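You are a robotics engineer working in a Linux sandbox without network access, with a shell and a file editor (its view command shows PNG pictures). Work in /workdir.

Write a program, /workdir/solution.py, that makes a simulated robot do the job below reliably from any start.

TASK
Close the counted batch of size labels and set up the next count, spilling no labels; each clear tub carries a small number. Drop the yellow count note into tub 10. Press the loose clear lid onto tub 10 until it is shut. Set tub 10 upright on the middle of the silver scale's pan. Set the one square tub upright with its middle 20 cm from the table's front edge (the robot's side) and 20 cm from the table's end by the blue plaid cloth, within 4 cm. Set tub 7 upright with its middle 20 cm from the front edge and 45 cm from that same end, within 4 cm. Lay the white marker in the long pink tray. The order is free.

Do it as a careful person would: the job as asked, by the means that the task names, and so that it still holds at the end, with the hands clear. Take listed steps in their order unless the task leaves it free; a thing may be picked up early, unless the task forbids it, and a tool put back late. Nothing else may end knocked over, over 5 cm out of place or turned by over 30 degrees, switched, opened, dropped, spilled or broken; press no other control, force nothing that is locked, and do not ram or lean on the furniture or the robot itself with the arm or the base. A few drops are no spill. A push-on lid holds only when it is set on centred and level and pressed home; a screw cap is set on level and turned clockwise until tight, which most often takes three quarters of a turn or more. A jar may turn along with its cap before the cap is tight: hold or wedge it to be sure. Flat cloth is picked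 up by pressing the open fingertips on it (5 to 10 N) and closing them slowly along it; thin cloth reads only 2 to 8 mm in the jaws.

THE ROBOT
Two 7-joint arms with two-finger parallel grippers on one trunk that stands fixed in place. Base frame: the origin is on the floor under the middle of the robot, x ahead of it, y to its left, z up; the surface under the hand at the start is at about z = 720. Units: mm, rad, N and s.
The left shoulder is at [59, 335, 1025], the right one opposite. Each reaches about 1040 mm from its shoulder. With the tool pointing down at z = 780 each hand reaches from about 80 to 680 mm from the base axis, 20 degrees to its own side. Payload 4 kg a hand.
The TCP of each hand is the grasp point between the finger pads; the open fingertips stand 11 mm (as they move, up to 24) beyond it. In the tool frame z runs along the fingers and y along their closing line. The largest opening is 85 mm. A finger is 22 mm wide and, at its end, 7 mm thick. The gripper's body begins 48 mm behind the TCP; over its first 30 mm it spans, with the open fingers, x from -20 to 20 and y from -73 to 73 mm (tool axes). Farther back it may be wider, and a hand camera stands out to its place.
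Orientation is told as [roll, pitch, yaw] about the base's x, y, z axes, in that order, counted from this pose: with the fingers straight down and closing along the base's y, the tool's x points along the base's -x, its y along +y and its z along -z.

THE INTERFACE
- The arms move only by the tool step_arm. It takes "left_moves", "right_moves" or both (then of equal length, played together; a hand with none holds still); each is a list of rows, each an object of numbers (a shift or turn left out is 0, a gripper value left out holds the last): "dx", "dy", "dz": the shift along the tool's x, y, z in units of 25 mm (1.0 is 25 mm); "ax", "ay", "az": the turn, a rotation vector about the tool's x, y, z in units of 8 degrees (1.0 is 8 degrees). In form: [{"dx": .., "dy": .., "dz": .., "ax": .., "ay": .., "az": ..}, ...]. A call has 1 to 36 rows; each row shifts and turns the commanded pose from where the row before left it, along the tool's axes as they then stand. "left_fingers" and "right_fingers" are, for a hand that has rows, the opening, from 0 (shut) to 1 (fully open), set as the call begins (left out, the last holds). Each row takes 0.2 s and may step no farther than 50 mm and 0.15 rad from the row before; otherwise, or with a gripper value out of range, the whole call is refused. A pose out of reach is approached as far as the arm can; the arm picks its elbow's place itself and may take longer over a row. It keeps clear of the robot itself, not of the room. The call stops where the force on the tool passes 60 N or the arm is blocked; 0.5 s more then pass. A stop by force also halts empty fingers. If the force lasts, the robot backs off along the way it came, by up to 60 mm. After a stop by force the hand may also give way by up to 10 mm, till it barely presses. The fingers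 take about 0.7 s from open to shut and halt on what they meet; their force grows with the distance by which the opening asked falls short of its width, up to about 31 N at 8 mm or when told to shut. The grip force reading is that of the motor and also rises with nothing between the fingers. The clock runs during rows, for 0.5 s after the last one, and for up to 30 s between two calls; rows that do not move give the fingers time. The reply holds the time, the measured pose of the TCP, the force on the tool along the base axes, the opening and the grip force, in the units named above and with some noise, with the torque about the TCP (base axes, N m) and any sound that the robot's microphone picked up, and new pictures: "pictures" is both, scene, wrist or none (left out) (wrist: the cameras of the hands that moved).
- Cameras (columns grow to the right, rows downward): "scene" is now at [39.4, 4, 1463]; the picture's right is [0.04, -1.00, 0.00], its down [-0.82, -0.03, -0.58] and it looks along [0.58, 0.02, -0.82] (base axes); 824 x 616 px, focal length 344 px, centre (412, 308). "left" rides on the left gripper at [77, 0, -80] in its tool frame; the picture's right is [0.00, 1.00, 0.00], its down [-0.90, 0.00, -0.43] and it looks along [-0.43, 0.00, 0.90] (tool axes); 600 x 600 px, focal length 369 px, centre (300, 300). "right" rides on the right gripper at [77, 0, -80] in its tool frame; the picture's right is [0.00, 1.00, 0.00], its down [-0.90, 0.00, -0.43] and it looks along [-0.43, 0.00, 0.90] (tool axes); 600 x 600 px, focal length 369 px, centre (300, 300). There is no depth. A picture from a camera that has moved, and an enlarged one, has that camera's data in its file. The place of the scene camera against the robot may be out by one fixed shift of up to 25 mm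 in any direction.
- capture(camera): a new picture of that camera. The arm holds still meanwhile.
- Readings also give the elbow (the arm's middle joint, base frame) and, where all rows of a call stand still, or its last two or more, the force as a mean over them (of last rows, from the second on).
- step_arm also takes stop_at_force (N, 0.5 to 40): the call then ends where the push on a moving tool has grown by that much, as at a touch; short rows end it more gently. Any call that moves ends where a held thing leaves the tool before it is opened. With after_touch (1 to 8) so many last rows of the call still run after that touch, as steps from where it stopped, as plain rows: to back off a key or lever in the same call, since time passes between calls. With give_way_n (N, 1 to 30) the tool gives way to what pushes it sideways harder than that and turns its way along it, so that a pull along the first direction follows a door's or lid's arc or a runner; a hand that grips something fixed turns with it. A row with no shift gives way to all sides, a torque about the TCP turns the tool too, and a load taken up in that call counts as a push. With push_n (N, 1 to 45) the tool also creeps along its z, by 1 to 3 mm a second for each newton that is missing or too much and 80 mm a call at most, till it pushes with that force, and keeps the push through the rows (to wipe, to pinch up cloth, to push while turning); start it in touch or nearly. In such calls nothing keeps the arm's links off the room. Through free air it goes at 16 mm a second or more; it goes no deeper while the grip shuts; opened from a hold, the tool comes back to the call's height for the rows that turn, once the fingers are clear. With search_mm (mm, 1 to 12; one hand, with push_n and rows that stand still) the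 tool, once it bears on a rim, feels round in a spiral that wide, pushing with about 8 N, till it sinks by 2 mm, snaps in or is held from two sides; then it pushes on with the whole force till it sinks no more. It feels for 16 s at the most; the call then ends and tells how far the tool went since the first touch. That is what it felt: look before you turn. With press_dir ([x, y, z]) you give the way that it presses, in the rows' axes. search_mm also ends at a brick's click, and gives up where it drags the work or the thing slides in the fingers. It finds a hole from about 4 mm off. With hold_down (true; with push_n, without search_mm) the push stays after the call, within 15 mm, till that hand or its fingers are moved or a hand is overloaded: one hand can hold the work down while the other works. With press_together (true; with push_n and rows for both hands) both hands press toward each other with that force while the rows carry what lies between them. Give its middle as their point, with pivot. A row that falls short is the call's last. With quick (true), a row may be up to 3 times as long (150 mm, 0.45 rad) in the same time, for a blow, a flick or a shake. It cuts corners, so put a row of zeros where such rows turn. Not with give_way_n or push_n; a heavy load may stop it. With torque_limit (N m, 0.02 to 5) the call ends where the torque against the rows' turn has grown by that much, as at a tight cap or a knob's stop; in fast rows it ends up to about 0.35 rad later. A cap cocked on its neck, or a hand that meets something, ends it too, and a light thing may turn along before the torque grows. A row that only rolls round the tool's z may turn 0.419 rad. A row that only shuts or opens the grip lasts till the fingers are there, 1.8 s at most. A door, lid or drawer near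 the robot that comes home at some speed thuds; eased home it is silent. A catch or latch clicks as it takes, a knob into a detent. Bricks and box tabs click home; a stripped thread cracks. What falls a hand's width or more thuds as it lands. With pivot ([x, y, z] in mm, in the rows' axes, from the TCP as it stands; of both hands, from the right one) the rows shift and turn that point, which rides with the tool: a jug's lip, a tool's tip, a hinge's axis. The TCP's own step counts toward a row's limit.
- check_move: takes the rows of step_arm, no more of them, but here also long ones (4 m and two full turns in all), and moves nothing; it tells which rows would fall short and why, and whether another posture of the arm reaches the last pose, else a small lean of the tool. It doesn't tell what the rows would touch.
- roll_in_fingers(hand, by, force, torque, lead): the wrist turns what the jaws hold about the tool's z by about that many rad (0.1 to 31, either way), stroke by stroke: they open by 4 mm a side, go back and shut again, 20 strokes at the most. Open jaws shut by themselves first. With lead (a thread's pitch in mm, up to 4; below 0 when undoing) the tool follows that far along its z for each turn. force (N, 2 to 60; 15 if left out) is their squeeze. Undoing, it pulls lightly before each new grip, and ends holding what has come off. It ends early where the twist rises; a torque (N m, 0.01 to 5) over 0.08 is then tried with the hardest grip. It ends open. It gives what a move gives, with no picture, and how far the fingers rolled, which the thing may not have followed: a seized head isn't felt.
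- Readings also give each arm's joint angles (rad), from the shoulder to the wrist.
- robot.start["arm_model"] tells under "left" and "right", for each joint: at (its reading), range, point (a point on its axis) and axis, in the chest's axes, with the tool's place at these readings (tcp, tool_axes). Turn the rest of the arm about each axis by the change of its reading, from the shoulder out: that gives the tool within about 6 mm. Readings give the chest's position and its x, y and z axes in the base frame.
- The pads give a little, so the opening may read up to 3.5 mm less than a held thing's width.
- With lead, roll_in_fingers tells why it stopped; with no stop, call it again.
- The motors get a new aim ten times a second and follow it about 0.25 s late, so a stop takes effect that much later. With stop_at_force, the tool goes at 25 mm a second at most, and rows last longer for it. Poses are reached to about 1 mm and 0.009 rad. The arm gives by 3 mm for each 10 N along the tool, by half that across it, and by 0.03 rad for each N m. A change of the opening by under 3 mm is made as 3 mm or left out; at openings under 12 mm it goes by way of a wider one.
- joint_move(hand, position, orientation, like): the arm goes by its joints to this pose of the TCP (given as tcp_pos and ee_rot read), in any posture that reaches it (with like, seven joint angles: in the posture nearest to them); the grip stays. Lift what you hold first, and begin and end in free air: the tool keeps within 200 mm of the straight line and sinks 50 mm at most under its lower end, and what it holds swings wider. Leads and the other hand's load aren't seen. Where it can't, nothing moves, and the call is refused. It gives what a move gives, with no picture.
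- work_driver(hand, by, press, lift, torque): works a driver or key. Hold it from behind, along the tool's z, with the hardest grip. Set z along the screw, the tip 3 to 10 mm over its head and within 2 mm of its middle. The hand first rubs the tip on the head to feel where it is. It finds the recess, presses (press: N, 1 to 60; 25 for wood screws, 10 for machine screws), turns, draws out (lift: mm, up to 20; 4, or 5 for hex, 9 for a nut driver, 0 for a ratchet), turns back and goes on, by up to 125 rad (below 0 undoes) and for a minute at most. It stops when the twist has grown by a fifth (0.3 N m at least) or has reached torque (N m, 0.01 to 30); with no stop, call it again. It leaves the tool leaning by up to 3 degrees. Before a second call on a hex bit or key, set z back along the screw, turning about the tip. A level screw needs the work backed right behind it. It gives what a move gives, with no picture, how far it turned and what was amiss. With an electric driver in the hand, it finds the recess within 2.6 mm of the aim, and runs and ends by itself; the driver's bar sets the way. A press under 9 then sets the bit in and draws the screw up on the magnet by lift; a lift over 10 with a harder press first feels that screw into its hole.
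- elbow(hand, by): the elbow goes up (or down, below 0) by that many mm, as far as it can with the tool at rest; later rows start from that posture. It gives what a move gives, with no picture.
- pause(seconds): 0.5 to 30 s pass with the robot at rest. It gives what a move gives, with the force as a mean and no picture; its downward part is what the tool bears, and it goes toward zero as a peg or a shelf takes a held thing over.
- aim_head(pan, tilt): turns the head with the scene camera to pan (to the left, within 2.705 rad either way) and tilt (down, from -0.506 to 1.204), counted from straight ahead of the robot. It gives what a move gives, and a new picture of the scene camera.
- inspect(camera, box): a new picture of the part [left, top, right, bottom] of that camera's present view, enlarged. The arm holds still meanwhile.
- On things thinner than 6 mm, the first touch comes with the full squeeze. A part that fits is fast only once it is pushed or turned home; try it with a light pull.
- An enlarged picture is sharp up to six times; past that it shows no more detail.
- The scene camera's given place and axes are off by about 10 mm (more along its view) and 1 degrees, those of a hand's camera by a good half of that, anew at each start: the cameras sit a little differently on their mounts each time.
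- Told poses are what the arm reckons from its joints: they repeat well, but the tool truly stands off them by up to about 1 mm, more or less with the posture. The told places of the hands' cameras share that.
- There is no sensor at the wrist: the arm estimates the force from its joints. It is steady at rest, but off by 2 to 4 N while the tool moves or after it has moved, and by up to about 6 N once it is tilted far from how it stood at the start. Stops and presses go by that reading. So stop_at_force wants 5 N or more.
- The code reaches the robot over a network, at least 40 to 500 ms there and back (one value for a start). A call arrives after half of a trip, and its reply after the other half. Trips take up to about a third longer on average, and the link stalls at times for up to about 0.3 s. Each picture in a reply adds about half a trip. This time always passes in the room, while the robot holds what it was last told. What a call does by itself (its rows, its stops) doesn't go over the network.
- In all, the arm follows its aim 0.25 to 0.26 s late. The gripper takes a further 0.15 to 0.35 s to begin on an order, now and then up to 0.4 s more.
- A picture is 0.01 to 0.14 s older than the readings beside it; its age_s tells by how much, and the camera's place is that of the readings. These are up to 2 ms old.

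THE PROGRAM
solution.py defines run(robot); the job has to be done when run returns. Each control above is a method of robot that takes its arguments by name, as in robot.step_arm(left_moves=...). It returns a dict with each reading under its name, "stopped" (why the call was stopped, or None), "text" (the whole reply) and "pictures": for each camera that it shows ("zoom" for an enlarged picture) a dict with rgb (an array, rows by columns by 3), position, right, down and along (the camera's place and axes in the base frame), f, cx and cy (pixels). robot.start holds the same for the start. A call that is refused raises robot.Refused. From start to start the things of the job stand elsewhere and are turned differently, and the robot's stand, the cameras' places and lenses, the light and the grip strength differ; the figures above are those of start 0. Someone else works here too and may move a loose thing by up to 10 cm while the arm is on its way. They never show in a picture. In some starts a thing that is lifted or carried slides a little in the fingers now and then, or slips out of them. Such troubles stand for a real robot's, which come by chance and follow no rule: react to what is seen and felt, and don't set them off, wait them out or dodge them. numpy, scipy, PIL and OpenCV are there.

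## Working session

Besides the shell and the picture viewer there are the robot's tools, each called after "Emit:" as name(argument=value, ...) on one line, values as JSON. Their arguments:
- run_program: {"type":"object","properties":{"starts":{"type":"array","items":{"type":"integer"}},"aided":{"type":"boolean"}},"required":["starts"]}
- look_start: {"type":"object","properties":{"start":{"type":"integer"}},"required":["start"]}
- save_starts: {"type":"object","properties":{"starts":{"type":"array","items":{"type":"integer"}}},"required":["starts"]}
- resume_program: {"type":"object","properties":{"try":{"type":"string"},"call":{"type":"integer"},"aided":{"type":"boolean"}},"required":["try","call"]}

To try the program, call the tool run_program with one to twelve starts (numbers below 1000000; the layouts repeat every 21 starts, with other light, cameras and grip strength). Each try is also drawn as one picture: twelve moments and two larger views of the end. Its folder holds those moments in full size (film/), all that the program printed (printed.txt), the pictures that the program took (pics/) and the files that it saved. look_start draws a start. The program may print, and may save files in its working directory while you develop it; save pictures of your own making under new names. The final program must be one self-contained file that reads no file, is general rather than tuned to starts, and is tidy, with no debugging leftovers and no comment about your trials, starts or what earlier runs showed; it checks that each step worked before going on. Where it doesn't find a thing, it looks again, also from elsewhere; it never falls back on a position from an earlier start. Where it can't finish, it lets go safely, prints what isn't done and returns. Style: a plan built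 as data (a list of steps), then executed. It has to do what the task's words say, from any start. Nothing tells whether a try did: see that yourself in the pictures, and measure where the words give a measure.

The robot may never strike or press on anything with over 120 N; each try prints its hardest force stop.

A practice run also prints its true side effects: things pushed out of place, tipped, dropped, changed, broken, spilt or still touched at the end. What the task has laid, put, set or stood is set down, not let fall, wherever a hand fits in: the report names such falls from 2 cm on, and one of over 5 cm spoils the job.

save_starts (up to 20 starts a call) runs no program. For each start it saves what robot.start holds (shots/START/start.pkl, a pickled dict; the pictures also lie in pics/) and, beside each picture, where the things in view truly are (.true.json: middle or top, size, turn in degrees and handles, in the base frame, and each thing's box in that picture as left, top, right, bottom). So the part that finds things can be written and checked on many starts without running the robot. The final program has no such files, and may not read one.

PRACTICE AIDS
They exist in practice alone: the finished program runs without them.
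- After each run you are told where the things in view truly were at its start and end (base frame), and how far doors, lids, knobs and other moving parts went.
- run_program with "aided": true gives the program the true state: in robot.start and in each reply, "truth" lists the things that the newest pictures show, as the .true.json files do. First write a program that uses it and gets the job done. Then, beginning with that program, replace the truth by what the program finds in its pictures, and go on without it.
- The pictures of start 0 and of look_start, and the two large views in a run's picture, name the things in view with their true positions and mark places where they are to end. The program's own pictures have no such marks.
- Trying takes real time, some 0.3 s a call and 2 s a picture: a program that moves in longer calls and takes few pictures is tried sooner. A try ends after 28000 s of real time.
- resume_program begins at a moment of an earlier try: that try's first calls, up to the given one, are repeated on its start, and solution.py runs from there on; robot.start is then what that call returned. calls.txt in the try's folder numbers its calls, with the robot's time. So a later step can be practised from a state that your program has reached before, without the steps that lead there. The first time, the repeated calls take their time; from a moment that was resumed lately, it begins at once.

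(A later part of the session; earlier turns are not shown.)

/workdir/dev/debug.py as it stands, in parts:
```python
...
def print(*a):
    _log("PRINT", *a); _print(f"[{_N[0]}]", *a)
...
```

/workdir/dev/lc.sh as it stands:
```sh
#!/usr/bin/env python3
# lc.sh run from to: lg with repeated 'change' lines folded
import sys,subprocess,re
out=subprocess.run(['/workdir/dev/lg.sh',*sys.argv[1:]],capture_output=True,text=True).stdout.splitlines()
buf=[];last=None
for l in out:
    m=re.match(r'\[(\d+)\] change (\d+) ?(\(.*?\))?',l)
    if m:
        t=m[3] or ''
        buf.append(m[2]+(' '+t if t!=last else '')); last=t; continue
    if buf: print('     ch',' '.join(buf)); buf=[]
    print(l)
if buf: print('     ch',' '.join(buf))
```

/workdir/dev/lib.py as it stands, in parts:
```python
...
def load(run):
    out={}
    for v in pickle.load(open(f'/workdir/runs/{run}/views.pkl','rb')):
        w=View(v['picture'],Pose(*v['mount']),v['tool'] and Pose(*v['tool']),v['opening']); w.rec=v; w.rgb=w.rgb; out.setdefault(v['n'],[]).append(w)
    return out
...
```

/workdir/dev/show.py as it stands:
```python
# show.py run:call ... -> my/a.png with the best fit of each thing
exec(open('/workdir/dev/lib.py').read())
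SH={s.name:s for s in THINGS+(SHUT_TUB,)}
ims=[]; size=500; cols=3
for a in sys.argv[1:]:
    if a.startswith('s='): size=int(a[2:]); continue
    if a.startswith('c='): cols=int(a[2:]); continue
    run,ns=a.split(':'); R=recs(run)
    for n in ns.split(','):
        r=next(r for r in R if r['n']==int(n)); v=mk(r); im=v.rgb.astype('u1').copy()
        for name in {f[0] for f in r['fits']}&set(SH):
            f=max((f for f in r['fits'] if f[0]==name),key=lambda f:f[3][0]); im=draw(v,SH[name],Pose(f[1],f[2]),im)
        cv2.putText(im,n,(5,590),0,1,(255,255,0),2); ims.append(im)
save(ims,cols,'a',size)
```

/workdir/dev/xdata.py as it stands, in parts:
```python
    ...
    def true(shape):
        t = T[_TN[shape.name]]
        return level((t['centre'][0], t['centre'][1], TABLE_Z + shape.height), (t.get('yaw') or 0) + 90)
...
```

Emit:
run_program(starts=[10517,10518,10520,10509,10503,10506])

```text
start 10517: the program ran to its end; ended at 610 s after 297 calls; force stops 0; side effects: none; picture: runs/080_start10517/film.png
truly, at the start (base frame, mm): count note middle [490.0, 310.0, 721.0], its own corners [[461.0, 323.0, 722.0], [476.0, 282.0, 722.0], [519.0, 297.0, 720.0], [504.0, 338.0, 720.0]], 100% lying open; number 10 tub middle [440.0, 94.0, 749.0], turned -5.0 degrees; kitchen scale pan top [438.0, -250.0, 738.0], turned -90.0 degrees; marker pen middle [684.0, 58.0, 727.0], turned -37.0 degrees; pen tray top [575.0, -185.0, 724.0], turned -90.0 degrees; number 7 tub middle [778.0, -34.0, 742.0], turned -101.0 degrees; square number 8 tub middle [700.0, 256.0, 756.0], turned -90.0 degrees; kitchen scale middle [420.0, -250.0, 729.0], turned -90.0 degrees; long pink tray middle [575.0, -185.0, 725.0], turned -90.0 degrees; tub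 lid middle [450.0, -70.0, 723.0], turned -90.0 degrees; filled mailing bag middle [670.0, -363.0, 765.0]; kitchen scale tare button middle [334.0, -305.0, 739.0], slid to -0.0 (shut 0.0, open 2.0); count slip middle [576.0, -3.0, 724.0], its own corners [[565.0, 5.0, 725.0], [570.0, -16.0, 725.0], [588.0, -12.0, 725.0], [583.0, 10.0, 725.0]], 100% lying open; tape tag middle [633.0, 10.0, 721.0], turned -72.0 degrees; xxxl size label middle [642.0, 232.0, 728.0], its own corners [[649.0, 244.0, 730.0], [636.0, 243.0, 725.0], [635.0, 220.0, 726.0], [648.0, 220.0, 733.0]], 100% lying open; xxxl size label middle [650.0, 264.0, 729.0], its own corners [[659.0, 274.0, 730.0], [645.0, 277.0, 729.0], [641.0, 253.0, 728.0], [654.0, 251.0, 730.0]], 100% lying open
truly, at the end (base frame, mm): count note middle [433.0, -295.0, 760.0], its own corners [[453.0, -278.0, 778.0], [442.0, -321.0, 778.0], [414.0, -313.0, 742.0], [426.0, -271.0, 742.0]], 74% lying open; number 10 tub middle [439.0, -250.0, 767.0], turned 0.0 degrees; kitchen scale pan top [438.0, -250.0, 738.0], turned -90.0 degrees; marker pen middle [573.0, -188.0, 731.0], turned 1.0 degrees; pen tray top [573.0, -185.0, 724.0], turned -90.0 degrees; number 7 tub middle [481.0, 99.0, 742.0], turned -101.0 degrees; square number 8 tub middle [482.0, 348.0, 756.0], turned -90.0 degrees; xxxl size label middle [447.0, 398.0, 728.0], its own corners [[436.0, 407.0, 726.0], [434.0, 393.0, 727.0], [457.0, 389.0, 729.0], [460.0, 402.0, 728.0]], 100% lying open; xxxl size label middle [464.0, 403.0, 729.0], its own corners [[452.0, 409.0, 729.0], [453.0, 395.0, 730.0], [476.0, 396.0, 728.0], [476.0, 410.0, 727.0]], 100% lying open; xxxl size label middle [451.0, 394.0, 727.0], its own corners [[463.0, 387.0, 728.0], [451.0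, 380.0, 727.0], [438.0, 400.0, 726.0], [450.0, 408.0, 726.0]], 100% lying open; xxxl size label middle [460.0, 389.0, 730.0], its own corners [[474.0, 388.0, 730.0], [466.0, 376.0, 729.0], [446.0, 390.0, 731.0], [454.0, 401.0, 732.0]], 100% lying open; xxxl size label middle [430.0, 385.0, 727.0], its own corners [[435.0, 398.0, 725.0], [422.0, 396.0, 725.0], [425.0, 372.0, 727.0], [439.0, 374.0, 728.0]], 100% lying open; xxxl size label middle [437.0, 379.0, 730.0], its own corners [[441.0, 365.0, 731.0], [450.0, 376.0, 732.0], [434.0, 392.0, 728.0], [424.0, 382.0, 728.0]], 100% lying open; xxxl size label middle [483.0, 399.0, 730.0], its own corners [[495.0, 407.0, 729.0], [482.0, 412.0, 726.0], [471.0, 391.0, 730.0], [484.0, 386.0, 734.0]], 100% lying open; xxxl size label middle [451.0, 390.0, 726.0], its own corners [[439.0, 397.0, 726.0], [439.0, 383.0, 726.0], [463.0, 383.0, 726.0], [463.0, 397.0, 726.0]], 100% lying open; xxxl size label middle [494.0, 403.0, 729.0], its own corners [[503.0, 412.0, 727.0], [507.0, 400.0, 732.0], [484.0, 393.0, 731.0], [480.0, 406.0, 726.0]], 100% lying open
truly, parts that move: kitchen scale tare button slides from 0 (shut) to 2 (open) mm: -0 at the start, -0 to -0 on the way, -0 at the end
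[297] All steps are done.
calls 297 cpu 37

start 10518: the program ran to its end; ended at 579 s after 310 calls; force stops 0; side effects: eraser tipped; eraser was pushed out of place; picture: runs/080_start10518/film.png
truly, at the start (base frame, mm): count note middle [540.0, 310.0, 721.0], its own corners [[511.0, 323.0, 722.0], [526.0, 282.0, 722.0], [569.0, 297.0, 720.0], [554.0, 338.0, 720.0]], 100% lying open; number 10 tub middle [487.0, 102.0, 749.0], turned -87.0 degrees; kitchen scale pan top [488.0, -250.0, 738.0], turned -90.0 degrees; marker pen middle [734.0, 58.0, 727.0], turned -37.0 degrees; pen tray top [625.0, -185.0, 724.0], turned -90.0 degrees; number 7 tub middle [828.0, -34.0, 742.0], turned -101.0 degrees; square number 8 tub middle [750.0, 256.0, 756.0], turned -90.0 degrees; kitchen scale middle [470.0, -250.0, 729.0], turned -90.0 degrees; long pink tray middle [625.0, -185.0, 725.0], turned -90.0 degrees; tub lid middle [500.0, -70.0, 723.0], turned -90.0 degrees; kitchen scale tare button middle [384.0, -305.0, 739.0], slid to -0.0 (shut 0.0, open 2.0); filled mailing bag middle [720.0, -363.0, 765.0]; count slip middle [626.0, -3.0, 724.0], its own corners [[615.0, 5.0, 725.0], [620.0, -16.0, 725.0], [638.0, -12.0, 725.0], [633.0, 10.0, 725.0]], 100% lying open; xxxl size label middle [698.0, 293.0, 727.0], its own corners [[703.0, 306.0, 725.0], [689.0, 304.0, 725.0], [692.0, 280.0, 727.0], [706.0, 282.0, 728.0]], 100% lying open; xxxl size label middle [700.0, 264.0, 729.0], its own corners [[709.0, 274.0, 730.0], [695.0, 277.0, 729.0], [691.0, 253.0, 728.0], [704.0, 251.0, 730.0]], 100% lying open; xxxl size label middle [692.0, 232.0, 728.0], its own corners [[699.0, 244.0, 730.0], [686.0, 243.0, 725.0], [685.0, 220.0,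 726.0], [698.0, 220.0, 733.0]], 100% lying open
truly, at the end (base frame, mm): number 10 tub middle [489.0, -253.0, 767.0], turned -92.0 degrees; kitchen scale pan top [488.0, -250.0, 738.0], turned -90.0 degrees; marker pen middle [623.0, -189.0, 731.0], turned -1.0 degrees; pen tray top [619.0, -185.0, 724.0], turned -92.0 degrees; number 7 tub middle [527.0, 99.0, 742.0], turned -101.0 degrees; square number 8 tub middle [531.0, 349.0, 756.0], turned -90.0 degrees; xxxl size label middle [509.0, 389.0, 749.0], its own corners [[523.0, 388.0, 748.0], [515.0, 377.0, 748.0], [495.0, 390.0, 749.0], [503.0, 401.0, 750.0]], 100% lying open; xxxl size label middle [517.0, 378.0, 749.0], its own corners [[504.0, 380.0, 750.0], [513.0, 391.0, 750.0], [531.0, 376.0, 749.0], [522.0, 365.0, 748.0]], 100% lying open; xxxl size label middle [495.0, 398.0, 728.0], its own corners [[484.0, 407.0, 727.0], [482.0, 394.0, 728.0], [505.0, 389.0, 729.0], [508.0, 403.0, 728.0]], 100% lying open; xxxl size label middle [491.0, 350.0, 749.0], its own corners [[483.0, 339.0, 750.0], [477.0, 351.0, 750.0], [498.0, 361.0, 748.0], [504.0, 349.0, 748.0]], 100% lying open; xxxl size label middle [479.0, 385.0, 727.0], its own corners [[484.0, 398.0, 725.0], [470.0, 396.0, 725.0], [474.0, 372.0, 727.0], [487.0, 375.0, 728.0]], 100% lying open; xxxl size label middle [512.0, 403.0, 729.0], its own corners [[500.0, 409.0, 730.0], [501.0, 395.0, 730.0], [524.0, 397.0, 728.0], [524.0, 411.0, 727.0]], 100% lying open; xxxl size label middle [485.0, 379.0, 730.0], its own corners [[489.0, 366.0, 731.0], [499.0, 376.0, 732.0], [482.0, 392.0, 728.0], [472.0, 383.0, 728.0]], 100% lying open; xxxl size label middle [499.0, 394.0, 727.0], its own corners [[511.0, 388.0, 728.0], [499.0, 380.0, 727.0], [486.0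, 400.0, 726.0], [498.0, 408.0, 726.0]], 100% lying open; xxxl size label middle [499.0, 390.0, 726.0], its own corners [[487.0, 397.0, 726.0], [487.0, 383.0, 726.0], [511.0, 383.0, 726.0], [511.0, 397.0, 726.0]], 100% lying open; xxxl size label middle [494.0, 376.0, 729.0], its own corners [[504.0, 366.0, 729.0], [508.0, 379.0, 730.0], [485.0, 386.0, 728.0], [481.0, 373.0, 729.0]], 100% lying open
truly, parts that move: kitchen scale tare button slides from 0 (shut) to 2 (open) mm: -0 at the start, -0 to -0 on the way, -0 at the end
[310] All steps are done.
calls 310 cpu 39

start 10520: the program ran to its end; ended at 648 s after 344 calls; force stops 0; side effects: none; picture: runs/080_start10520/film.png
truly, at the start (base frame, mm): count note middle [540.0, 260.0, 721.0], its own corners [[511.0, 273.0, 722.0], [526.0, 232.0, 722.0], [569.0, 247.0, 720.0], [554.0, 288.0, 720.0]], 100% lying open; number 10 tub middle [484.0, 52.0, 749.0], turned -82.0 degrees; kitchen scale pan top [488.0, -300.0, 738.0], turned -90.0 degrees; marker pen middle [734.0, 8.0, 727.0], turned -37.0 degrees; pen tray top [625.0, -235.0, 724.0], turned -90.0 degrees; number 7 tub middle [828.0, -84.0, 742.0], turned -101.0 degrees; square number 8 tub middle [750.0, 206.0, 756.0], turned -90.0 degrees; kitchen scale middle [470.0, -300.0, 729.0], turned -90.0 degrees; tub lid middle [500.0, -120.0, 723.0], turned -90.0 degrees; long pink tray middle [625.0, -235.0, 725.0], turned -90.0 degrees; kitchen scale tare button middle [384.0, -355.0, 739.0], slid to -0.0 (shut 0.0, open 2.0); count slip middle [626.0, -53.0, 724.0], its own corners [[615.0, -45.0, 725.0], [620.0, -66.0, 725.0], [638.0, -62.0, 725.0], [633.0, -40.0, 725.0]], 100% lying open; xxxl size label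 middle [692.0, 182.0, 728.0], its own corners [[698.0, 194.0, 730.0], [686.0, 193.0, 725.0], [685.0, 170.0, 726.0], [698.0, 170.0, 733.0]], 100% lying open; xxxl size label middle [700.0, 214.0, 729.0], its own corners [[709.0, 224.0, 730.0], [695.0, 227.0, 729.0], [691.0, 203.0, 728.0], [704.0, 201.0, 730.0]], 100% lying open; xxxl size label middle [697.0, 243.0, 727.0], its own corners [[703.0, 256.0, 725.0], [689.0, 254.0, 725.0], [692.0, 230.0, 727.0], [706.0, 232.0, 728.0]], 100% lying open; xxxl size label middle [705.0, 236.0, 730.0], its own corners [[709.0, 222.0, 731.0], [718.0, 232.0, 733.0], [702.0, 249.0, 728.0], [692.0, 239.0, 728.0]], 100% lying open
truly, at the end (base frame, mm): count note middle [439.0, -284.0, 782.0], its own corners [[462.0, -303.0, 770.0], [419.0, -309.0, 779.0], [416.0, -266.0, 793.0], [458.0, -259.0, 782.0]], 100% lying open; number 10 tub middle [489.0, -303.0, 767.0], turned -88.0 degrees; kitchen scale pan top [488.0, -300.0, 738.0], turned -90.0 degrees; marker pen middle [624.0, -237.0, 731.0], turned 0.0 degrees; pen tray top [622.0, -235.0, 724.0], turned -90.0 degrees; number 7 tub middle [529.0, 48.0, 742.0], turned -101.0 degrees; square number 8 tub middle [531.0, 299.0, 756.0], turned -90.0 degrees; tub lid middle [489.0, -303.0, 795.0], turned -90.0 degrees; kitchen scale tare button middle [384.0, -355.0, 739.0], slid to -0.0 (shut 0.0, open 2.0); xxxl size label middle [495.0, 349.0, 728.0], its own corners [[485.0, 358.0, 726.0], [482.0, 344.0, 728.0], [505.0, 339.0, 729.0], [508.0, 353.0, 728.0]], 100% lying open; xxxl size label middle [513.0, 353.0, 729.0], its own corners [[500.0, 360.0, 729.0], [501.0, 346.0, 730.0], [525.0, 347.0, 728.0], [524.0, 361.0, 727.0]], 100% lying open; xxxl size label middle [479.0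, 336.0, 727.0], its own corners [[484.0, 349.0, 725.0], [470.0, 346.0, 725.0], [474.0, 323.0, 727.0], [487.0, 325.0, 728.0]], 100% lying open; xxxl size label middle [485.0, 330.0, 730.0], its own corners [[489.0, 316.0, 731.0], [499.0, 326.0, 732.0], [482.0, 343.0, 728.0], [472.0, 333.0, 728.0]], 100% lying open; xxxl size label middle [508.0, 340.0, 730.0], its own corners [[522.0, 339.0, 730.0], [514.0, 327.0, 729.0], [494.0, 341.0, 731.0], [502.0, 352.0, 732.0]], 100% lying open; xxxl size label middle [500.0, 340.0, 726.0], its own corners [[488.0, 347.0, 726.0], [488.0, 334.0, 726.0], [512.0, 333.0, 726.0], [512.0, 347.0, 726.0]], 100% lying open; xxxl size label middle [531.0, 350.0, 730.0], its own corners [[543.0, 357.0, 729.0], [530.0, 363.0, 726.0], [520.0, 342.0, 730.0], [532.0, 336.0, 734.0]], 100% lying open
truly, parts that move: kitchen scale tare button slides from 0 (shut) to 2 (open) mm: -0 at the start, -0 to -0 on the way, -0 at the end
[149] press the lid onto tub 10: what the right hand held has left its fingers
[344] All steps are done.
calls 344 cpu 40

start 10509: the program ran to its end; ended at 585 s after 317 calls; force stops 0; side effects: none; picture: runs/080_start10509/film.png
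truly, at the start (base frame, mm): count note middle [540.0, 210.0, 721.0], its own corners [[511.0, 223.0, 722.0], [526.0, 182.0, 722.0], [569.0, 197.0, 720.0], [554.0, 238.0, 720.0]], 100% lying open; number 10 tub middle [507.0, -11.0, 749.0], turned 4.0 degrees; kitchen scale pan top [488.0, -350.0, 738.0], turned -90.0 degrees; marker pen middle [734.0, -42.0, 727.0], turned -37.0 degrees; pen tray top [625.0, -285.0, 724.0], turned -90.0 degrees; number 7 tub middle [828.0, -134.0, 742.0], turned -101.0 degrees; square number 8 tub middle [750.0, 156.0, 756.0], turned -90.0 degrees; kitchen scale middle [470.0, -350.0, 729.0], turned -90.0 degrees; kitchen scale tare button middle [384.0, -405.0, 739.0], slid to -0.0 (shut 0.0, open 2.0); tub lid middle [500.0, -170.0, 723.0], turned -90.0 degrees; long pink tray middle [625.0, -285.0, 725.0], turned -90.0 degrees; xxxl size label middle [692.0, 132.0, 728.0], its own corners [[698.0, 144.0, 730.0], [686.0, 143.0, 725.0], [685.0, 120.0, 726.0], [698.0, 120.0, 733.0]], 100% lying open; count slip middle [626.0, -103.0, 724.0], its own corners [[615.0, -95.0, 725.0], [620.0, -116.0, 725.0], [638.0, -112.0, 725.0], [633.0, -90.0, 725.0]], 100% lying open; xxxl size label middle [698.0, 124.0, 729.0], its own corners [[694.0, 137.0, 727.0], [707.0, 135.0, 731.0], [703.0, 111.0, 731.0], [690.0, 113.0, 728.0]], 100% lying open; xxxl size label middle [700.0, 164.0, 729.0], its own corners [[709.0, 174.0, 730.0], [695.0, 177.0, 729.0], [691.0, 153.0, 728.0], [704.0, 151.0, 730.0]], 100% lying open; xxxl size label middle [707.0, 158.0, 731.0], its own corners [[699.0, 147.0, 732.0], [693.0, 159.0, 732.0], [715.0, 169.0, 730.0], [721.0, 156.0, 730.0]], 100% lying open
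truly, at the end (base frame, mm): count note middle [476.0, -392.0, 743.0], its own corners [[499.0, -414.0, 744.0], [499.0, -370.0, 744.0], [453.0, -370.0, 742.0], [453.0, -414.0, 742.0]], 100% lying open; number 10 tub middle [492.0, -350.0, 767.0], turned 0.0 degrees; kitchen scale pan top [488.0, -350.0, 738.0], turned -90.0 degrees; marker pen middle [626.0, -285.0, 731.0], turned 1.0 degrees; pen tray top [625.0, -285.0, 724.0], turned -90.0 degrees; number 7 tub middle [530.0, -1.0, 742.0], turned -101.0 degrees; square number 8 tub middle [531.0, 247.0, 756.0], turned -90.0 degrees; tub lid middle [492.0, -350.0, 795.0], turned -180.0 degrees; kitchen scale tare button middle [384.0, -405.0, 739.0], slid to -0.0 (shut 0.0, open 2.0); kitchen scale middle [470.0, -350.0, 729.0], turned -90.0 degrees; xxxl size label middle [495.0, 297.0, 728.0], its own corners [[485.0, 306.0, 726.0], [482.0, 293.0, 727.0], [505.0, 288.0, 729.0], [508.0, 302.0, 728.0]], 100% lying open; xxxl size label middle [512.0, 302.0, 729.0], its own corners [[500.0, 308.0, 729.0], [501.0, 294.0, 730.0], [525.0, 296.0, 728.0], [524.0, 310.0, 727.0]], 100% lying open; xxxl size label middle [479.0, 284.0, 727.0], its own corners [[484.0, 297.0, 725.0], [470.0, 294.0, 725.0], [474.0, 271.0, 727.0], [488.0, 273.0, 728.0]], 100% lying open; xxxl size label middle [508.0, 288.0, 730.0], its own corners [[522.0, 287.0, 730.0], [514.0, 275.0, 729.0], [494.0, 289.0, 731.0], [502.0, 300.0, 732.0]], 100% lying open; xxxl size label middle [485.0, 278.0, 730.0], its own corners [[489.0, 265.0, 731.0], [499.0, 274.0, 732.0], [482.0, 291.0, 728.0], [472.0, 281.0, 728.0]], 100% lying open; xxxl size label middle [531.0, 298.0, 730.0], its own corners [[543.0, 306.0, 729.0], [530.0, 312.0, 726.0], [519.0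, 291.0, 731.0], [532.0, 285.0, 734.0]], 100% lying open
truly, parts that move: kitchen scale tare button slides from 0 (shut) to 2 (open) mm: -0 at the start, -0 to -0 on the way, -0 at the end
[317] All steps are done.
calls 317 cpu 38

start 10503: the program ran to its end; ended at 640 s after 337 calls; force stops 0; side effects: none; picture: runs/080_start10503/film.png
truly, at the start (base frame, mm): count note middle [490.0, 310.0, 721.0], its own corners [[461.0, 323.0, 722.0], [476.0, 282.0, 722.0], [519.0, 297.0, 720.0], [504.0, 338.0, 720.0]], 100% lying open; number 10 tub middle [378.0, 97.0, 749.0], turned -96.0 degrees; kitchen scale pan top [438.0, -250.0, 738.0], turned -90.0 degrees; marker pen middle [684.0, 58.0, 727.0], turned -37.0 degrees; pen tray top [575.0, -185.0, 724.0], turned -90.0 degrees; number 7 tub middle [778.0, -34.0, 742.0], turned -101.0 degrees; square number 8 tub middle [700.0, 256.0, 756.0], turned -90.0 degrees; tub lid middle [450.0, -70.0, 723.0], turned -90.0 degrees; kitchen scale middle [420.0, -250.0, 729.0], turned -90.0 degrees; long pink tray middle [575.0, -185.0, 725.0], turned -90.0 degrees; count slip middle [576.0, -3.0, 724.0], its own corners [[565.0, 5.0, 725.0], [570.0, -16.0, 725.0], [588.0, -12.0, 725.0], [583.0, 10.0, 725.0]], 100% lying open; kitchen scale tare button middle [334.0, -305.0, 739.0], slid to -0.0 (shut 0.0, open 2.0); xxxl size label middle [642.0, 232.0, 728.0], its own corners [[649.0, 244.0, 730.0], [636.0, 243.0, 725.0], [635.0, 220.0, 726.0], [648.0, 220.0, 733.0]], 100% lying open; xxxl size label middle [648.0, 224.0, 729.0], its own corners [[644.0, 237.0, 727.0], [657.0, 235.0, 731.0], [653.0, 211.0, 731.0], [640.0, 213.0, 728.0]], 100% lying open; xxxl size label middle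 [650.0, 264.0, 729.0], its own corners [[659.0, 274.0, 730.0], [645.0, 277.0, 729.0], [641.0, 253.0, 728.0], [654.0, 251.0, 730.0]], 100% lying open; xxl size label middle [651.0, 248.0, 727.0], its own corners [[653.0, 234.0, 726.0], [640.0, 240.0, 725.0], [649.0, 262.0, 728.0], [662.0, 256.0, 728.0]], 100% lying open
truly, at the end (base frame, mm): count note middle [391.0, -271.0, 769.0], its own corners [[367.0, -290.0, 777.0], [381.0, -251.0, 793.0], [415.0, -251.0, 761.0], [401.0, -289.0, 745.0]], 76% lying open; number 10 tub middle [437.0, -250.0, 767.0], turned -90.0 degrees; kitchen scale pan top [438.0, -250.0, 738.0], turned -90.0 degrees; marker pen middle [571.0, -190.0, 731.0], turned 0.0 degrees; pen tray top [572.0, -185.0, 724.0], turned -90.0 degrees; number 7 tub middle [480.0, 100.0, 742.0], turned -101.0 degrees; square number 8 tub middle [480.0, 351.0, 756.0], turned -90.0 degrees; xxxl size label middle [458.0, 391.0, 748.0], its own corners [[472.0, 390.0, 747.0], [464.0, 378.0, 747.0], [444.0, 392.0, 748.0], [452.0, 403.0, 749.0]], 100% lying open; xxxl size label middle [468.0, 379.0, 748.0], its own corners [[454.0, 381.0, 749.0], [462.0, 392.0, 749.0], [481.0, 378.0, 748.0], [473.0, 367.0, 748.0]], 100% lying open; xxxl size label middle [444.0, 400.0, 728.0], its own corners [[434.0, 409.0, 726.0], [431.0, 395.0, 728.0], [455.0, 391.0, 729.0], [457.0, 404.0, 728.0]], 100% lying open; xxxl size label middle [448.0, 396.0, 727.0], its own corners [[461.0, 389.0, 728.0], [449.0, 382.0, 727.0], [436.0, 402.0, 726.0], [448.0, 409.0, 726.0]], 100% lying open; xxxl size label middle [480.0, 401.0, 730.0], its own corners [[492.0, 409.0, 729.0], [479.0, 415.0, 726.0], [469.0, 393.0, 731.0], [482.0, 388.0, 734.0]], 100% lying open; xxxl size label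 middle [520.0, 383.0, 751.0], its own corners [[509.0, 373.0, 752.0], [523.0, 369.0, 750.0], [530.0, 392.0, 751.0], [517.0, 396.0, 752.0]], 100% lying open; xxxl size label middle [428.0, 387.0, 727.0], its own corners [[433.0, 400.0, 725.0], [419.0, 397.0, 725.0], [423.0, 374.0, 727.0], [437.0, 376.0, 728.0]], 100% lying open; xxxl size label middle [435.0, 380.0, 730.0], its own corners [[439.0, 367.0, 731.0], [448.0, 377.0, 732.0], [432.0, 394.0, 728.0], [422.0, 384.0, 728.0]], 100% lying open; xxxl size label middle [449.0, 392.0, 726.0], its own corners [[437.0, 399.0, 726.0], [437.0, 385.0, 726.0], [461.0, 385.0, 726.0], [461.0, 399.0, 726.0]], 100% lying open
truly, parts that move: kitchen scale tare button slides from 0 (shut) to 2 (open) mm: -0 at the start, -0 to -0 on the way, -0 at the end
[337] All steps are done.
calls 337 cpu 38

start 10506: the program ran to its end; ended at 679 s after 330 calls; force stops 0; side effects: none; picture: runs/080_start10506/film.png
truly, at the start (base frame, mm): count note middle [540.0, 260.0, 721.0], its own corners [[511.0, 273.0, 722.0], [526.0, 232.0, 722.0], [569.0, 247.0, 720.0], [554.0, 288.0, 720.0]], 100% lying open; number 10 tub middle [474.0, 54.0, 749.0], turned -67.0 degrees; kitchen scale pan top [488.0, -300.0, 738.0], turned -90.0 degrees; marker pen middle [734.0, 8.0, 727.0], turned -37.0 degrees; pen tray top [625.0, -235.0, 724.0], turned -90.0 degrees; number 7 tub middle [828.0, -84.0, 742.0], turned -101.0 degrees; square number 8 tub middle [750.0, 206.0, 756.0], turned -90.0 degrees; kitchen scale middle [470.0, -300.0, 729.0], turned -90.0 degrees; tub lid middle [500.0, -120.0, 723.0], turned -90.0 degrees; kitchen scale tare button middle [384.0, -355.0, 739.0], slid to -0.0 (shut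 0.0, open 2.0); long pink tray middle [625.0, -235.0, 725.0], turned -90.0 degrees; count slip middle [626.0, -53.0, 724.0], its own corners [[615.0, -45.0, 725.0], [620.0, -66.0, 725.0], [638.0, -62.0, 725.0], [633.0, -40.0, 725.0]], 100% lying open; filled mailing bag middle [720.0, -413.0, 765.0]; tape tag middle [683.0, -40.0, 721.0], turned -72.0 degrees; xxxl size label middle [692.0, 182.0, 728.0], its own corners [[698.0, 194.0, 730.0], [686.0, 193.0, 725.0], [685.0, 170.0, 726.0], [698.0, 170.0, 733.0]], 100% lying open; xxxl size label middle [698.0, 174.0, 729.0], its own corners [[694.0, 187.0, 727.0], [707.0, 185.0, 731.0], [703.0, 161.0, 731.0], [690.0, 163.0, 728.0]], 100% lying open
truly, at the end (base frame, mm): count note middle [422.0, -319.0, 765.0], its own corners [[425.0, -297.0, 742.0], [425.0, -341.0, 742.0], [418.0, -341.0, 788.0], [418.0, -297.0, 787.0]], 28% lying open; number 10 tub middle [490.0, -304.0, 767.0], turned -91.0 degrees; kitchen scale pan top [488.0, -300.0, 738.0], turned -90.0 degrees; marker pen middle [625.0, -237.0, 731.0], turned -1.0 degrees; pen tray top [622.0, -235.0, 724.0], turned -91.0 degrees; number 7 tub middle [532.0, 50.0, 742.0], turned -101.0 degrees; square number 8 tub middle [530.0, 299.0, 756.0], turned -90.0 degrees; tub lid middle [489.0, -304.0, 796.0], turned -90.0 degrees; kitchen scale tare button middle [384.0, -355.0, 739.0], slid to -0.0 (shut 0.0, open 2.0); xxxl size label middle [512.0, 353.0, 729.0], its own corners [[500.0, 360.0, 729.0], [501.0, 346.0, 730.0], [524.0, 347.0, 728.0], [524.0, 361.0, 727.0]], 100% lying open; xxxl size label middle [485.0, 329.0, 730.0], its own corners [[488.0, 316.0, 731.0], [498.0, 326.0, 732.0], [481.0, 343.0, 728.0], [472.0, 333.0, 728.0]], 100% lying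 open; xxxl size label middle [507.0, 339.0, 730.0], its own corners [[521.0, 339.0, 729.0], [513.0, 327.0, 729.0], [493.0, 340.0, 731.0], [501.0, 352.0, 732.0]], 100% lying open; xxxl size label middle [531.0, 349.0, 730.0], its own corners [[542.0, 357.0, 729.0], [530.0, 363.0, 726.0], [519.0, 342.0, 730.0], [532.0, 336.0, 734.0]], 100% lying open; xxxl size label middle [497.0, 324.0, 728.0], its own corners [[485.0, 319.0, 729.0], [496.0, 310.0, 729.0], [510.0, 330.0, 728.0], [499.0, 338.0, 729.0]], 100% lying open; xxxl size label middle [516.0, 328.0, 731.0], its own corners [[502.0, 330.0, 731.0], [511.0, 340.0, 731.0], [530.0, 326.0, 730.0], [521.0, 315.0, 730.0]], 100% lying open; xxxl size label middle [480.0, 306.0, 729.0], its own corners [[489.0, 317.0, 730.0], [475.0, 319.0, 728.0], [471.0, 296.0, 728.0], [485.0, 293.0, 730.0]], 100% lying open
truly, parts that move: kitchen scale tare button slides from 0 (shut) to 2 (open) mm: -0 at the start, -0 to -0 on the way, -0 at the end
[330] All steps are done.
calls 330 cpu 40
```

View /workdir/runs/080_start10518/film.png

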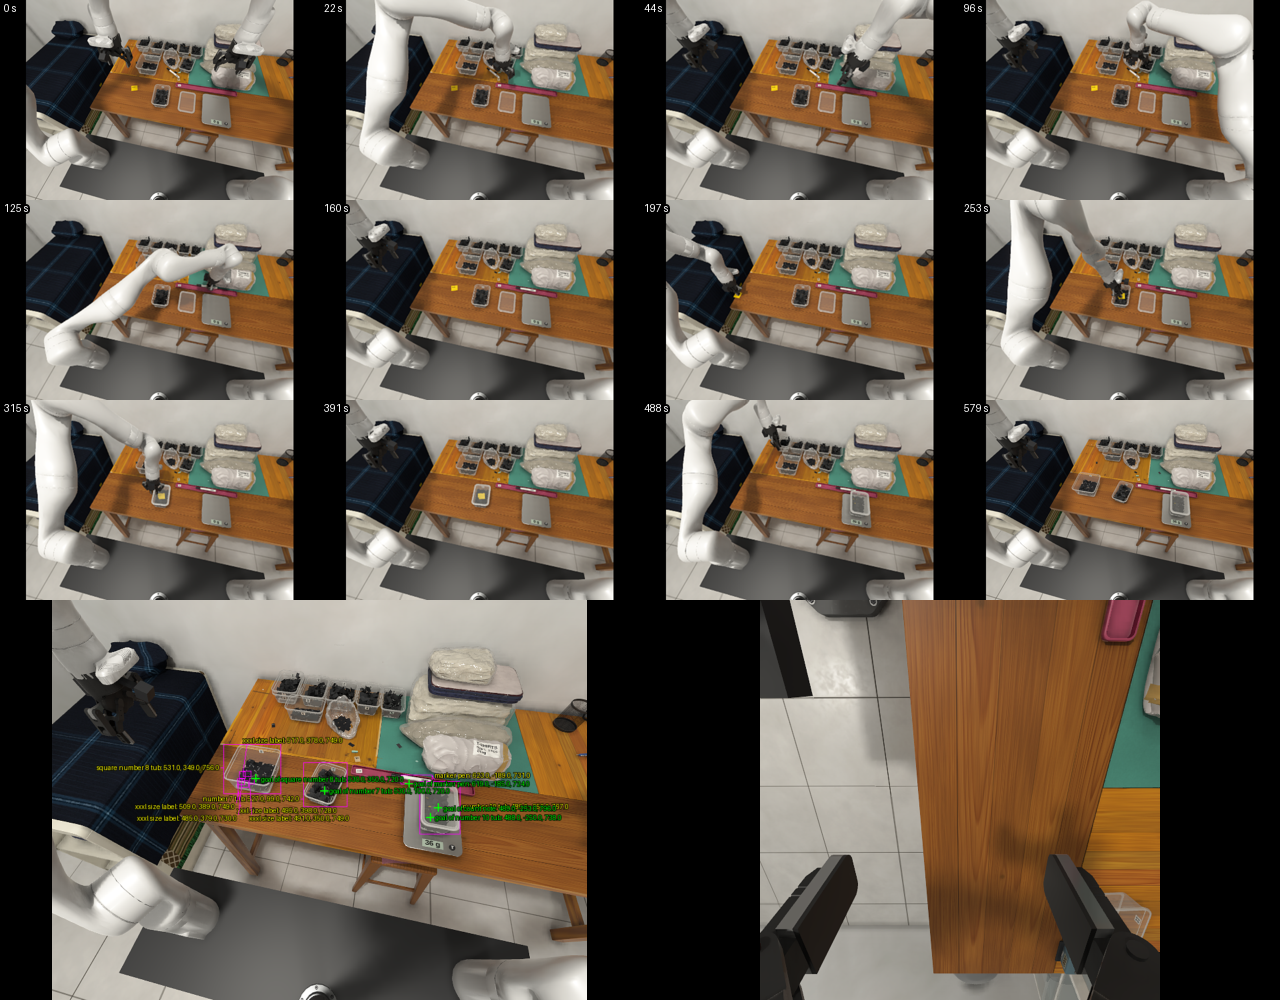

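```bash
cd /workdir; grep -n "=====\|PRINT\|heard" runs/080_start10518/log.txt | cut -c1-150; dev/lc.sh 080_start10518 35 66 | cut -c1-130; ls runs/080_start10518/film; python3 - <<'EOF'
import json,glob
for f in sorted(glob.glob('/workdir/shots/18/pics/*.true.json')+glob.glob('/workdir/shots/18/*.true.json')):
    d=json.load(open(f))
    for t in (d if isinstance(d,list) else d.get('things',d)):
        if isinstance(t,dict) and 'label' not in t['name']: print(f[-20:],t['name'],t.get('centre'),t.get('size'),t.get('yaw'))
EOF
```

```text
1:[0] ===== look over the table
37:[35] ===== lay the marker in the tray
68:[65] ===== drop the note into tub 10
123:[122] ===== press the lid onto tub 10
176:[174] t346 step_ l 5 {'push_n': 30} [488.4 100.5 797.7] [  0.   0. 180.] w 0.0 F [-5.0, 2.4, 30.5] ['heard: snap']
192:[191] ===== set tub 10 on the scale
249:[244] ===== set the square tub in its place
274:[264] ===== set tub 7 in its place
300:[290] ===== lay the marker in the tray
308:[297] ===== drop the note into tub 10
309:[297] ===== press the lid onto tub 10
310:[297] ===== set tub 10 on the scale
319:[303] ===== set the square tub in its place
323:[306] ===== set tub 7 in its place
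327:[309] ===== take the hands away
329:[310] PRINT All steps are done.
[35] inliers 822 4399
[35] mount left [7.5 1.6 -5.9] [-0.4 0.5 -0.2]
[35] mount right [5.9 -0.5 6] [0.1 -0.4 0.2]
[35] table [332.4 549.1 720] -0.21 1
[35] survey the note [539.4 309 721] 19.6
[35] survey the lid [500 -70.4 724] -0.0
[35] survey tub 10 [487.4 101.6 776.5] 3.0
[35] survey tub 7 [828 -34.8 762.4] -11.0
[35] survey the square tub [749.6 256.1 791.2] -90.1
[35] survey the scale [470 -250.1 737.5] 179.9
[35] survey the tray [625.1 -185.8 727.5] -90.1
[35] survey the marker [727.4 48.5 727] 52.4
[35] ===== lay the marker in the tray
[36] joint r 0 [571.1 -185.5 966.4] [0 15 -180] w 85.1 
[37] fit the tray [625.1 -185.2 727.5] yaw -90.1 s 1.00 v 1.00 
[38] joint r 0 [673.5 48.8 899.9] [0 15 -180] w 85.1 
[39] r 2 [673.7 47.6 859.5] [0 15 -180] w 85.1 
[40] fit the marker [726 47.7 727] yaw 52.3 s 1.00 v 1.00 
[41] r 3 [663.4 48.4 900.5] [0 15 -180] w 85.1 
[42] joint r 0 [400.3 -520 1039.9] [0 0 -90] w 85.1 
[43] joint l 0 [703.7 74.7 900.3] [-15 0 52] w 85.1 
[44] l 1 f0.28 [703.6 74.7 900.2] [-15 0 52] w 24.4 
[45] l 2 [703.9 75.4 854.1] [-15 0 52] w 24.4 
[46] fit the marker [728.1 48.7 727] yaw 52.4 s 1.00 v 1.00 
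[47] l 3 [721.7 63.6 782.7] [-15 0 52] w 24.4 
[48] l 3 s8 [728 58.5 753.9] [-15 0 52] w 24.4 F [-1.4, 0.8, 0.7] 
[49] l 5 s5 [728.8 58.9 747.3] [-15 0 52] w 24.4 F [-0.7, -1.0, 0.2] TOUCH5
[50] l 1 [728.8 58.8 747.3] [-15 0 52] w 24.4 
[51] l 1 f0.0 [728.5 58.6 748] [-15 0 52] w 13.1 
[52] l 1 [728.5 58.6 747.9] [-15 0 52] w 13.1 
[53] l 5 [729 59 781.7] [-15 0 52] w 13.1 
[54] l 19 [619.1 -191.3 780.2] [-15 0 90] w 13.1 
[55] l 12 s5 [619.7 -190.9 752.2] [-15 0 90] w 13.1 F [0.1, 0.0, 0.3] 
[56] l 1 f0.22 [619.5 -190.9 750.8] [-15 0 90] w 19.1 
[57] l 1 [619.6 -191 751.2] [-15 0 90] w 19.1 
[58] l 4 [612 -191.2 780.1] [-15 0 90] w 19.1 
[59] l 4 [596.2 -191.4 899.8] [-15 0 90] w 19.1 
[60] joint l 0 [399.7 519.6 1039.9] [0 0 90] w 19.1 
[61] l 1 f1.0 [399.7 519.6 1040] [0 0 90] w 84.9 
[62] joint r 0 [571.2 -184.9 966.1] [0 15 180] w 85.1 
[63] fit the tray [618.8 -185.3 727.5] yaw -91.6 s 0.90 v 1.00 
[64] r 3 [571.3 -199.9 863.5] [0 15 -180] w 85.1 
[65] fit the marker [621.9 -201.6 731] yaw 89.5 s 1.00 v 1.00 
[65] ===== drop the note into tub 10
[66] r 3 [562.9 -200.9 900.4] [0 15 -180] w 85.1 
00_0s.png
01_22s.png
02_44s.png
03_96s.png
04_125s.png
05_160s.png
06_197s.png
07_253s.png
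08_315s.png
09_391s.png
10_488s.png
11_579s.png
s/000_left.true.json count note [540.0, 310.0, 721.0] None None
s/000_left.true.json number 10 tub [487.0, 102.0, 749.0] [107.0, 159.0, 58.0] -87.0
s/000_left.true.json kitchen scale pan None [146.0, 140.0] -90.0
s/000_left.true.json marker pen [734.0, 58.0, 727.0] [14.0, 14.0, 129.0] -37.0
s/000_left.true.json pen tray None [412.0, 35.0] -90.0
s/000_left.true.json number 7 tub [828.0, -34.0, 742.0] [105.0, 158.0, 44.0] -101.0
s/000_left.true.json square number 8 tub [750.0, 256.0, 756.0] [159.0, 159.0, 72.0] -90.0
s/000_left.true.json kitchen scale [470.0, -250.0, 729.0] [170.0, 220.0, 18.0] -90.0
s/000_left.true.json tub lid [500.0, -70.0, 723.0] [109.0, 161.0, 6.0] -90.0
s/000_left.true.json kitchen scale tare button [384.0, -305.0, 739.0] None None
s/000_left.true.json long pink tray [625.0, -185.0, 725.0] [420.0, 43.0, 11.0] -90.0
/000_right.true.json count note [540.0, 310.0, 721.0] None None
/000_right.true.json number 10 tub [487.0, 102.0, 749.0] [107.0, 159.0, 58.0] -87.0
/000_right.true.json kitchen scale pan None [146.0, 140.0] -90.0
/000_right.true.json marker pen [734.0, 58.0, 727.0] [14.0, 14.0, 129.0] -37.0
/000_right.true.json pen tray None [412.0, 35.0] -90.0
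/000_right.true.json number 7 tub [828.0, -34.0, 742.0] [105.0, 158.0, 44.0] -101.0
/000_right.true.json square number 8 tub [750.0, 256.0, 756.0] [159.0, 159.0, 72.0] -90.0
/000_right.true.json kitchen scale [470.0, -250.0, 729.0] [170.0, 220.0, 18.0] -90.0
/000_right.true.json tub lid [500.0, -70.0, 723.0] [109.0, 161.0, 6.0] -90.0
/000_right.true.json kitchen scale tare button [384.0, -305.0, 739.0] None None
/000_right.true.json long pink tray [625.0, -185.0, 725.0] [420.0, 43.0, 11.0] -90.0
/000_scene.true.json count note [540.0, 310.0, 721.0] None None
/000_scene.true.json number 10 tub [487.0, 102.0, 749.0] [107.0, 159.0, 58.0] -87.0
/000_scene.true.json kitchen scale pan None [146.0, 140.0] -90.0
/000_scene.true.json marker pen [734.0, 58.0, 727.0] [14.0, 14.0, 129.0] -37.0
/000_scene.true.json pen tray None [412.0, 35.0] -90.0
/000_scene.true.json number 7 tub [828.0, -34.0, 742.0] [105.0, 158.0, 44.0] -101.0
/000_scene.true.json square number 8 tub [750.0, 256.0, 756.0] [159.0, 159.0, 72.0] -90.0
/000_scene.true.json kitchen scale [470.0, -250.0, 729.0] [170.0, 220.0, 18.0] -90.0
/000_scene.true.json tub lid [500.0, -70.0, 723.0] [109.0, 161.0, 6.0] -90.0
/000_scene.true.json kitchen scale tare button [384.0, -305.0, 739.0] None None
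/000_scene.true.json long pink tray [625.0, -185.0, 725.0] [420.0, 43.0, 11.0] -90.0
```

```bash
cd /workdir; python3 dev/show.py 080_start10518:37,40,63,65 s=600 c=2; python3 - <<'EOF'
import cv2,numpy as np
ims=[cv2.imread(f'/workdir/runs/080_start10518/film/{n}.png') for n in ('02_44s','05_160s','09_391s','11_579s')]
print(ims[0].shape)
c=[cv2.resize(m[130:330,260:620],None,fx=2,fy=2,interpolation=cv2.INTER_CUBIC) for m in ims]
cv2.imwrite('/workdir/my/b.png',np.vstack([np.hstack(c[:2]),np.hstack(c[2:])]))
EOF
```

```text
(400, 640, 3)
```

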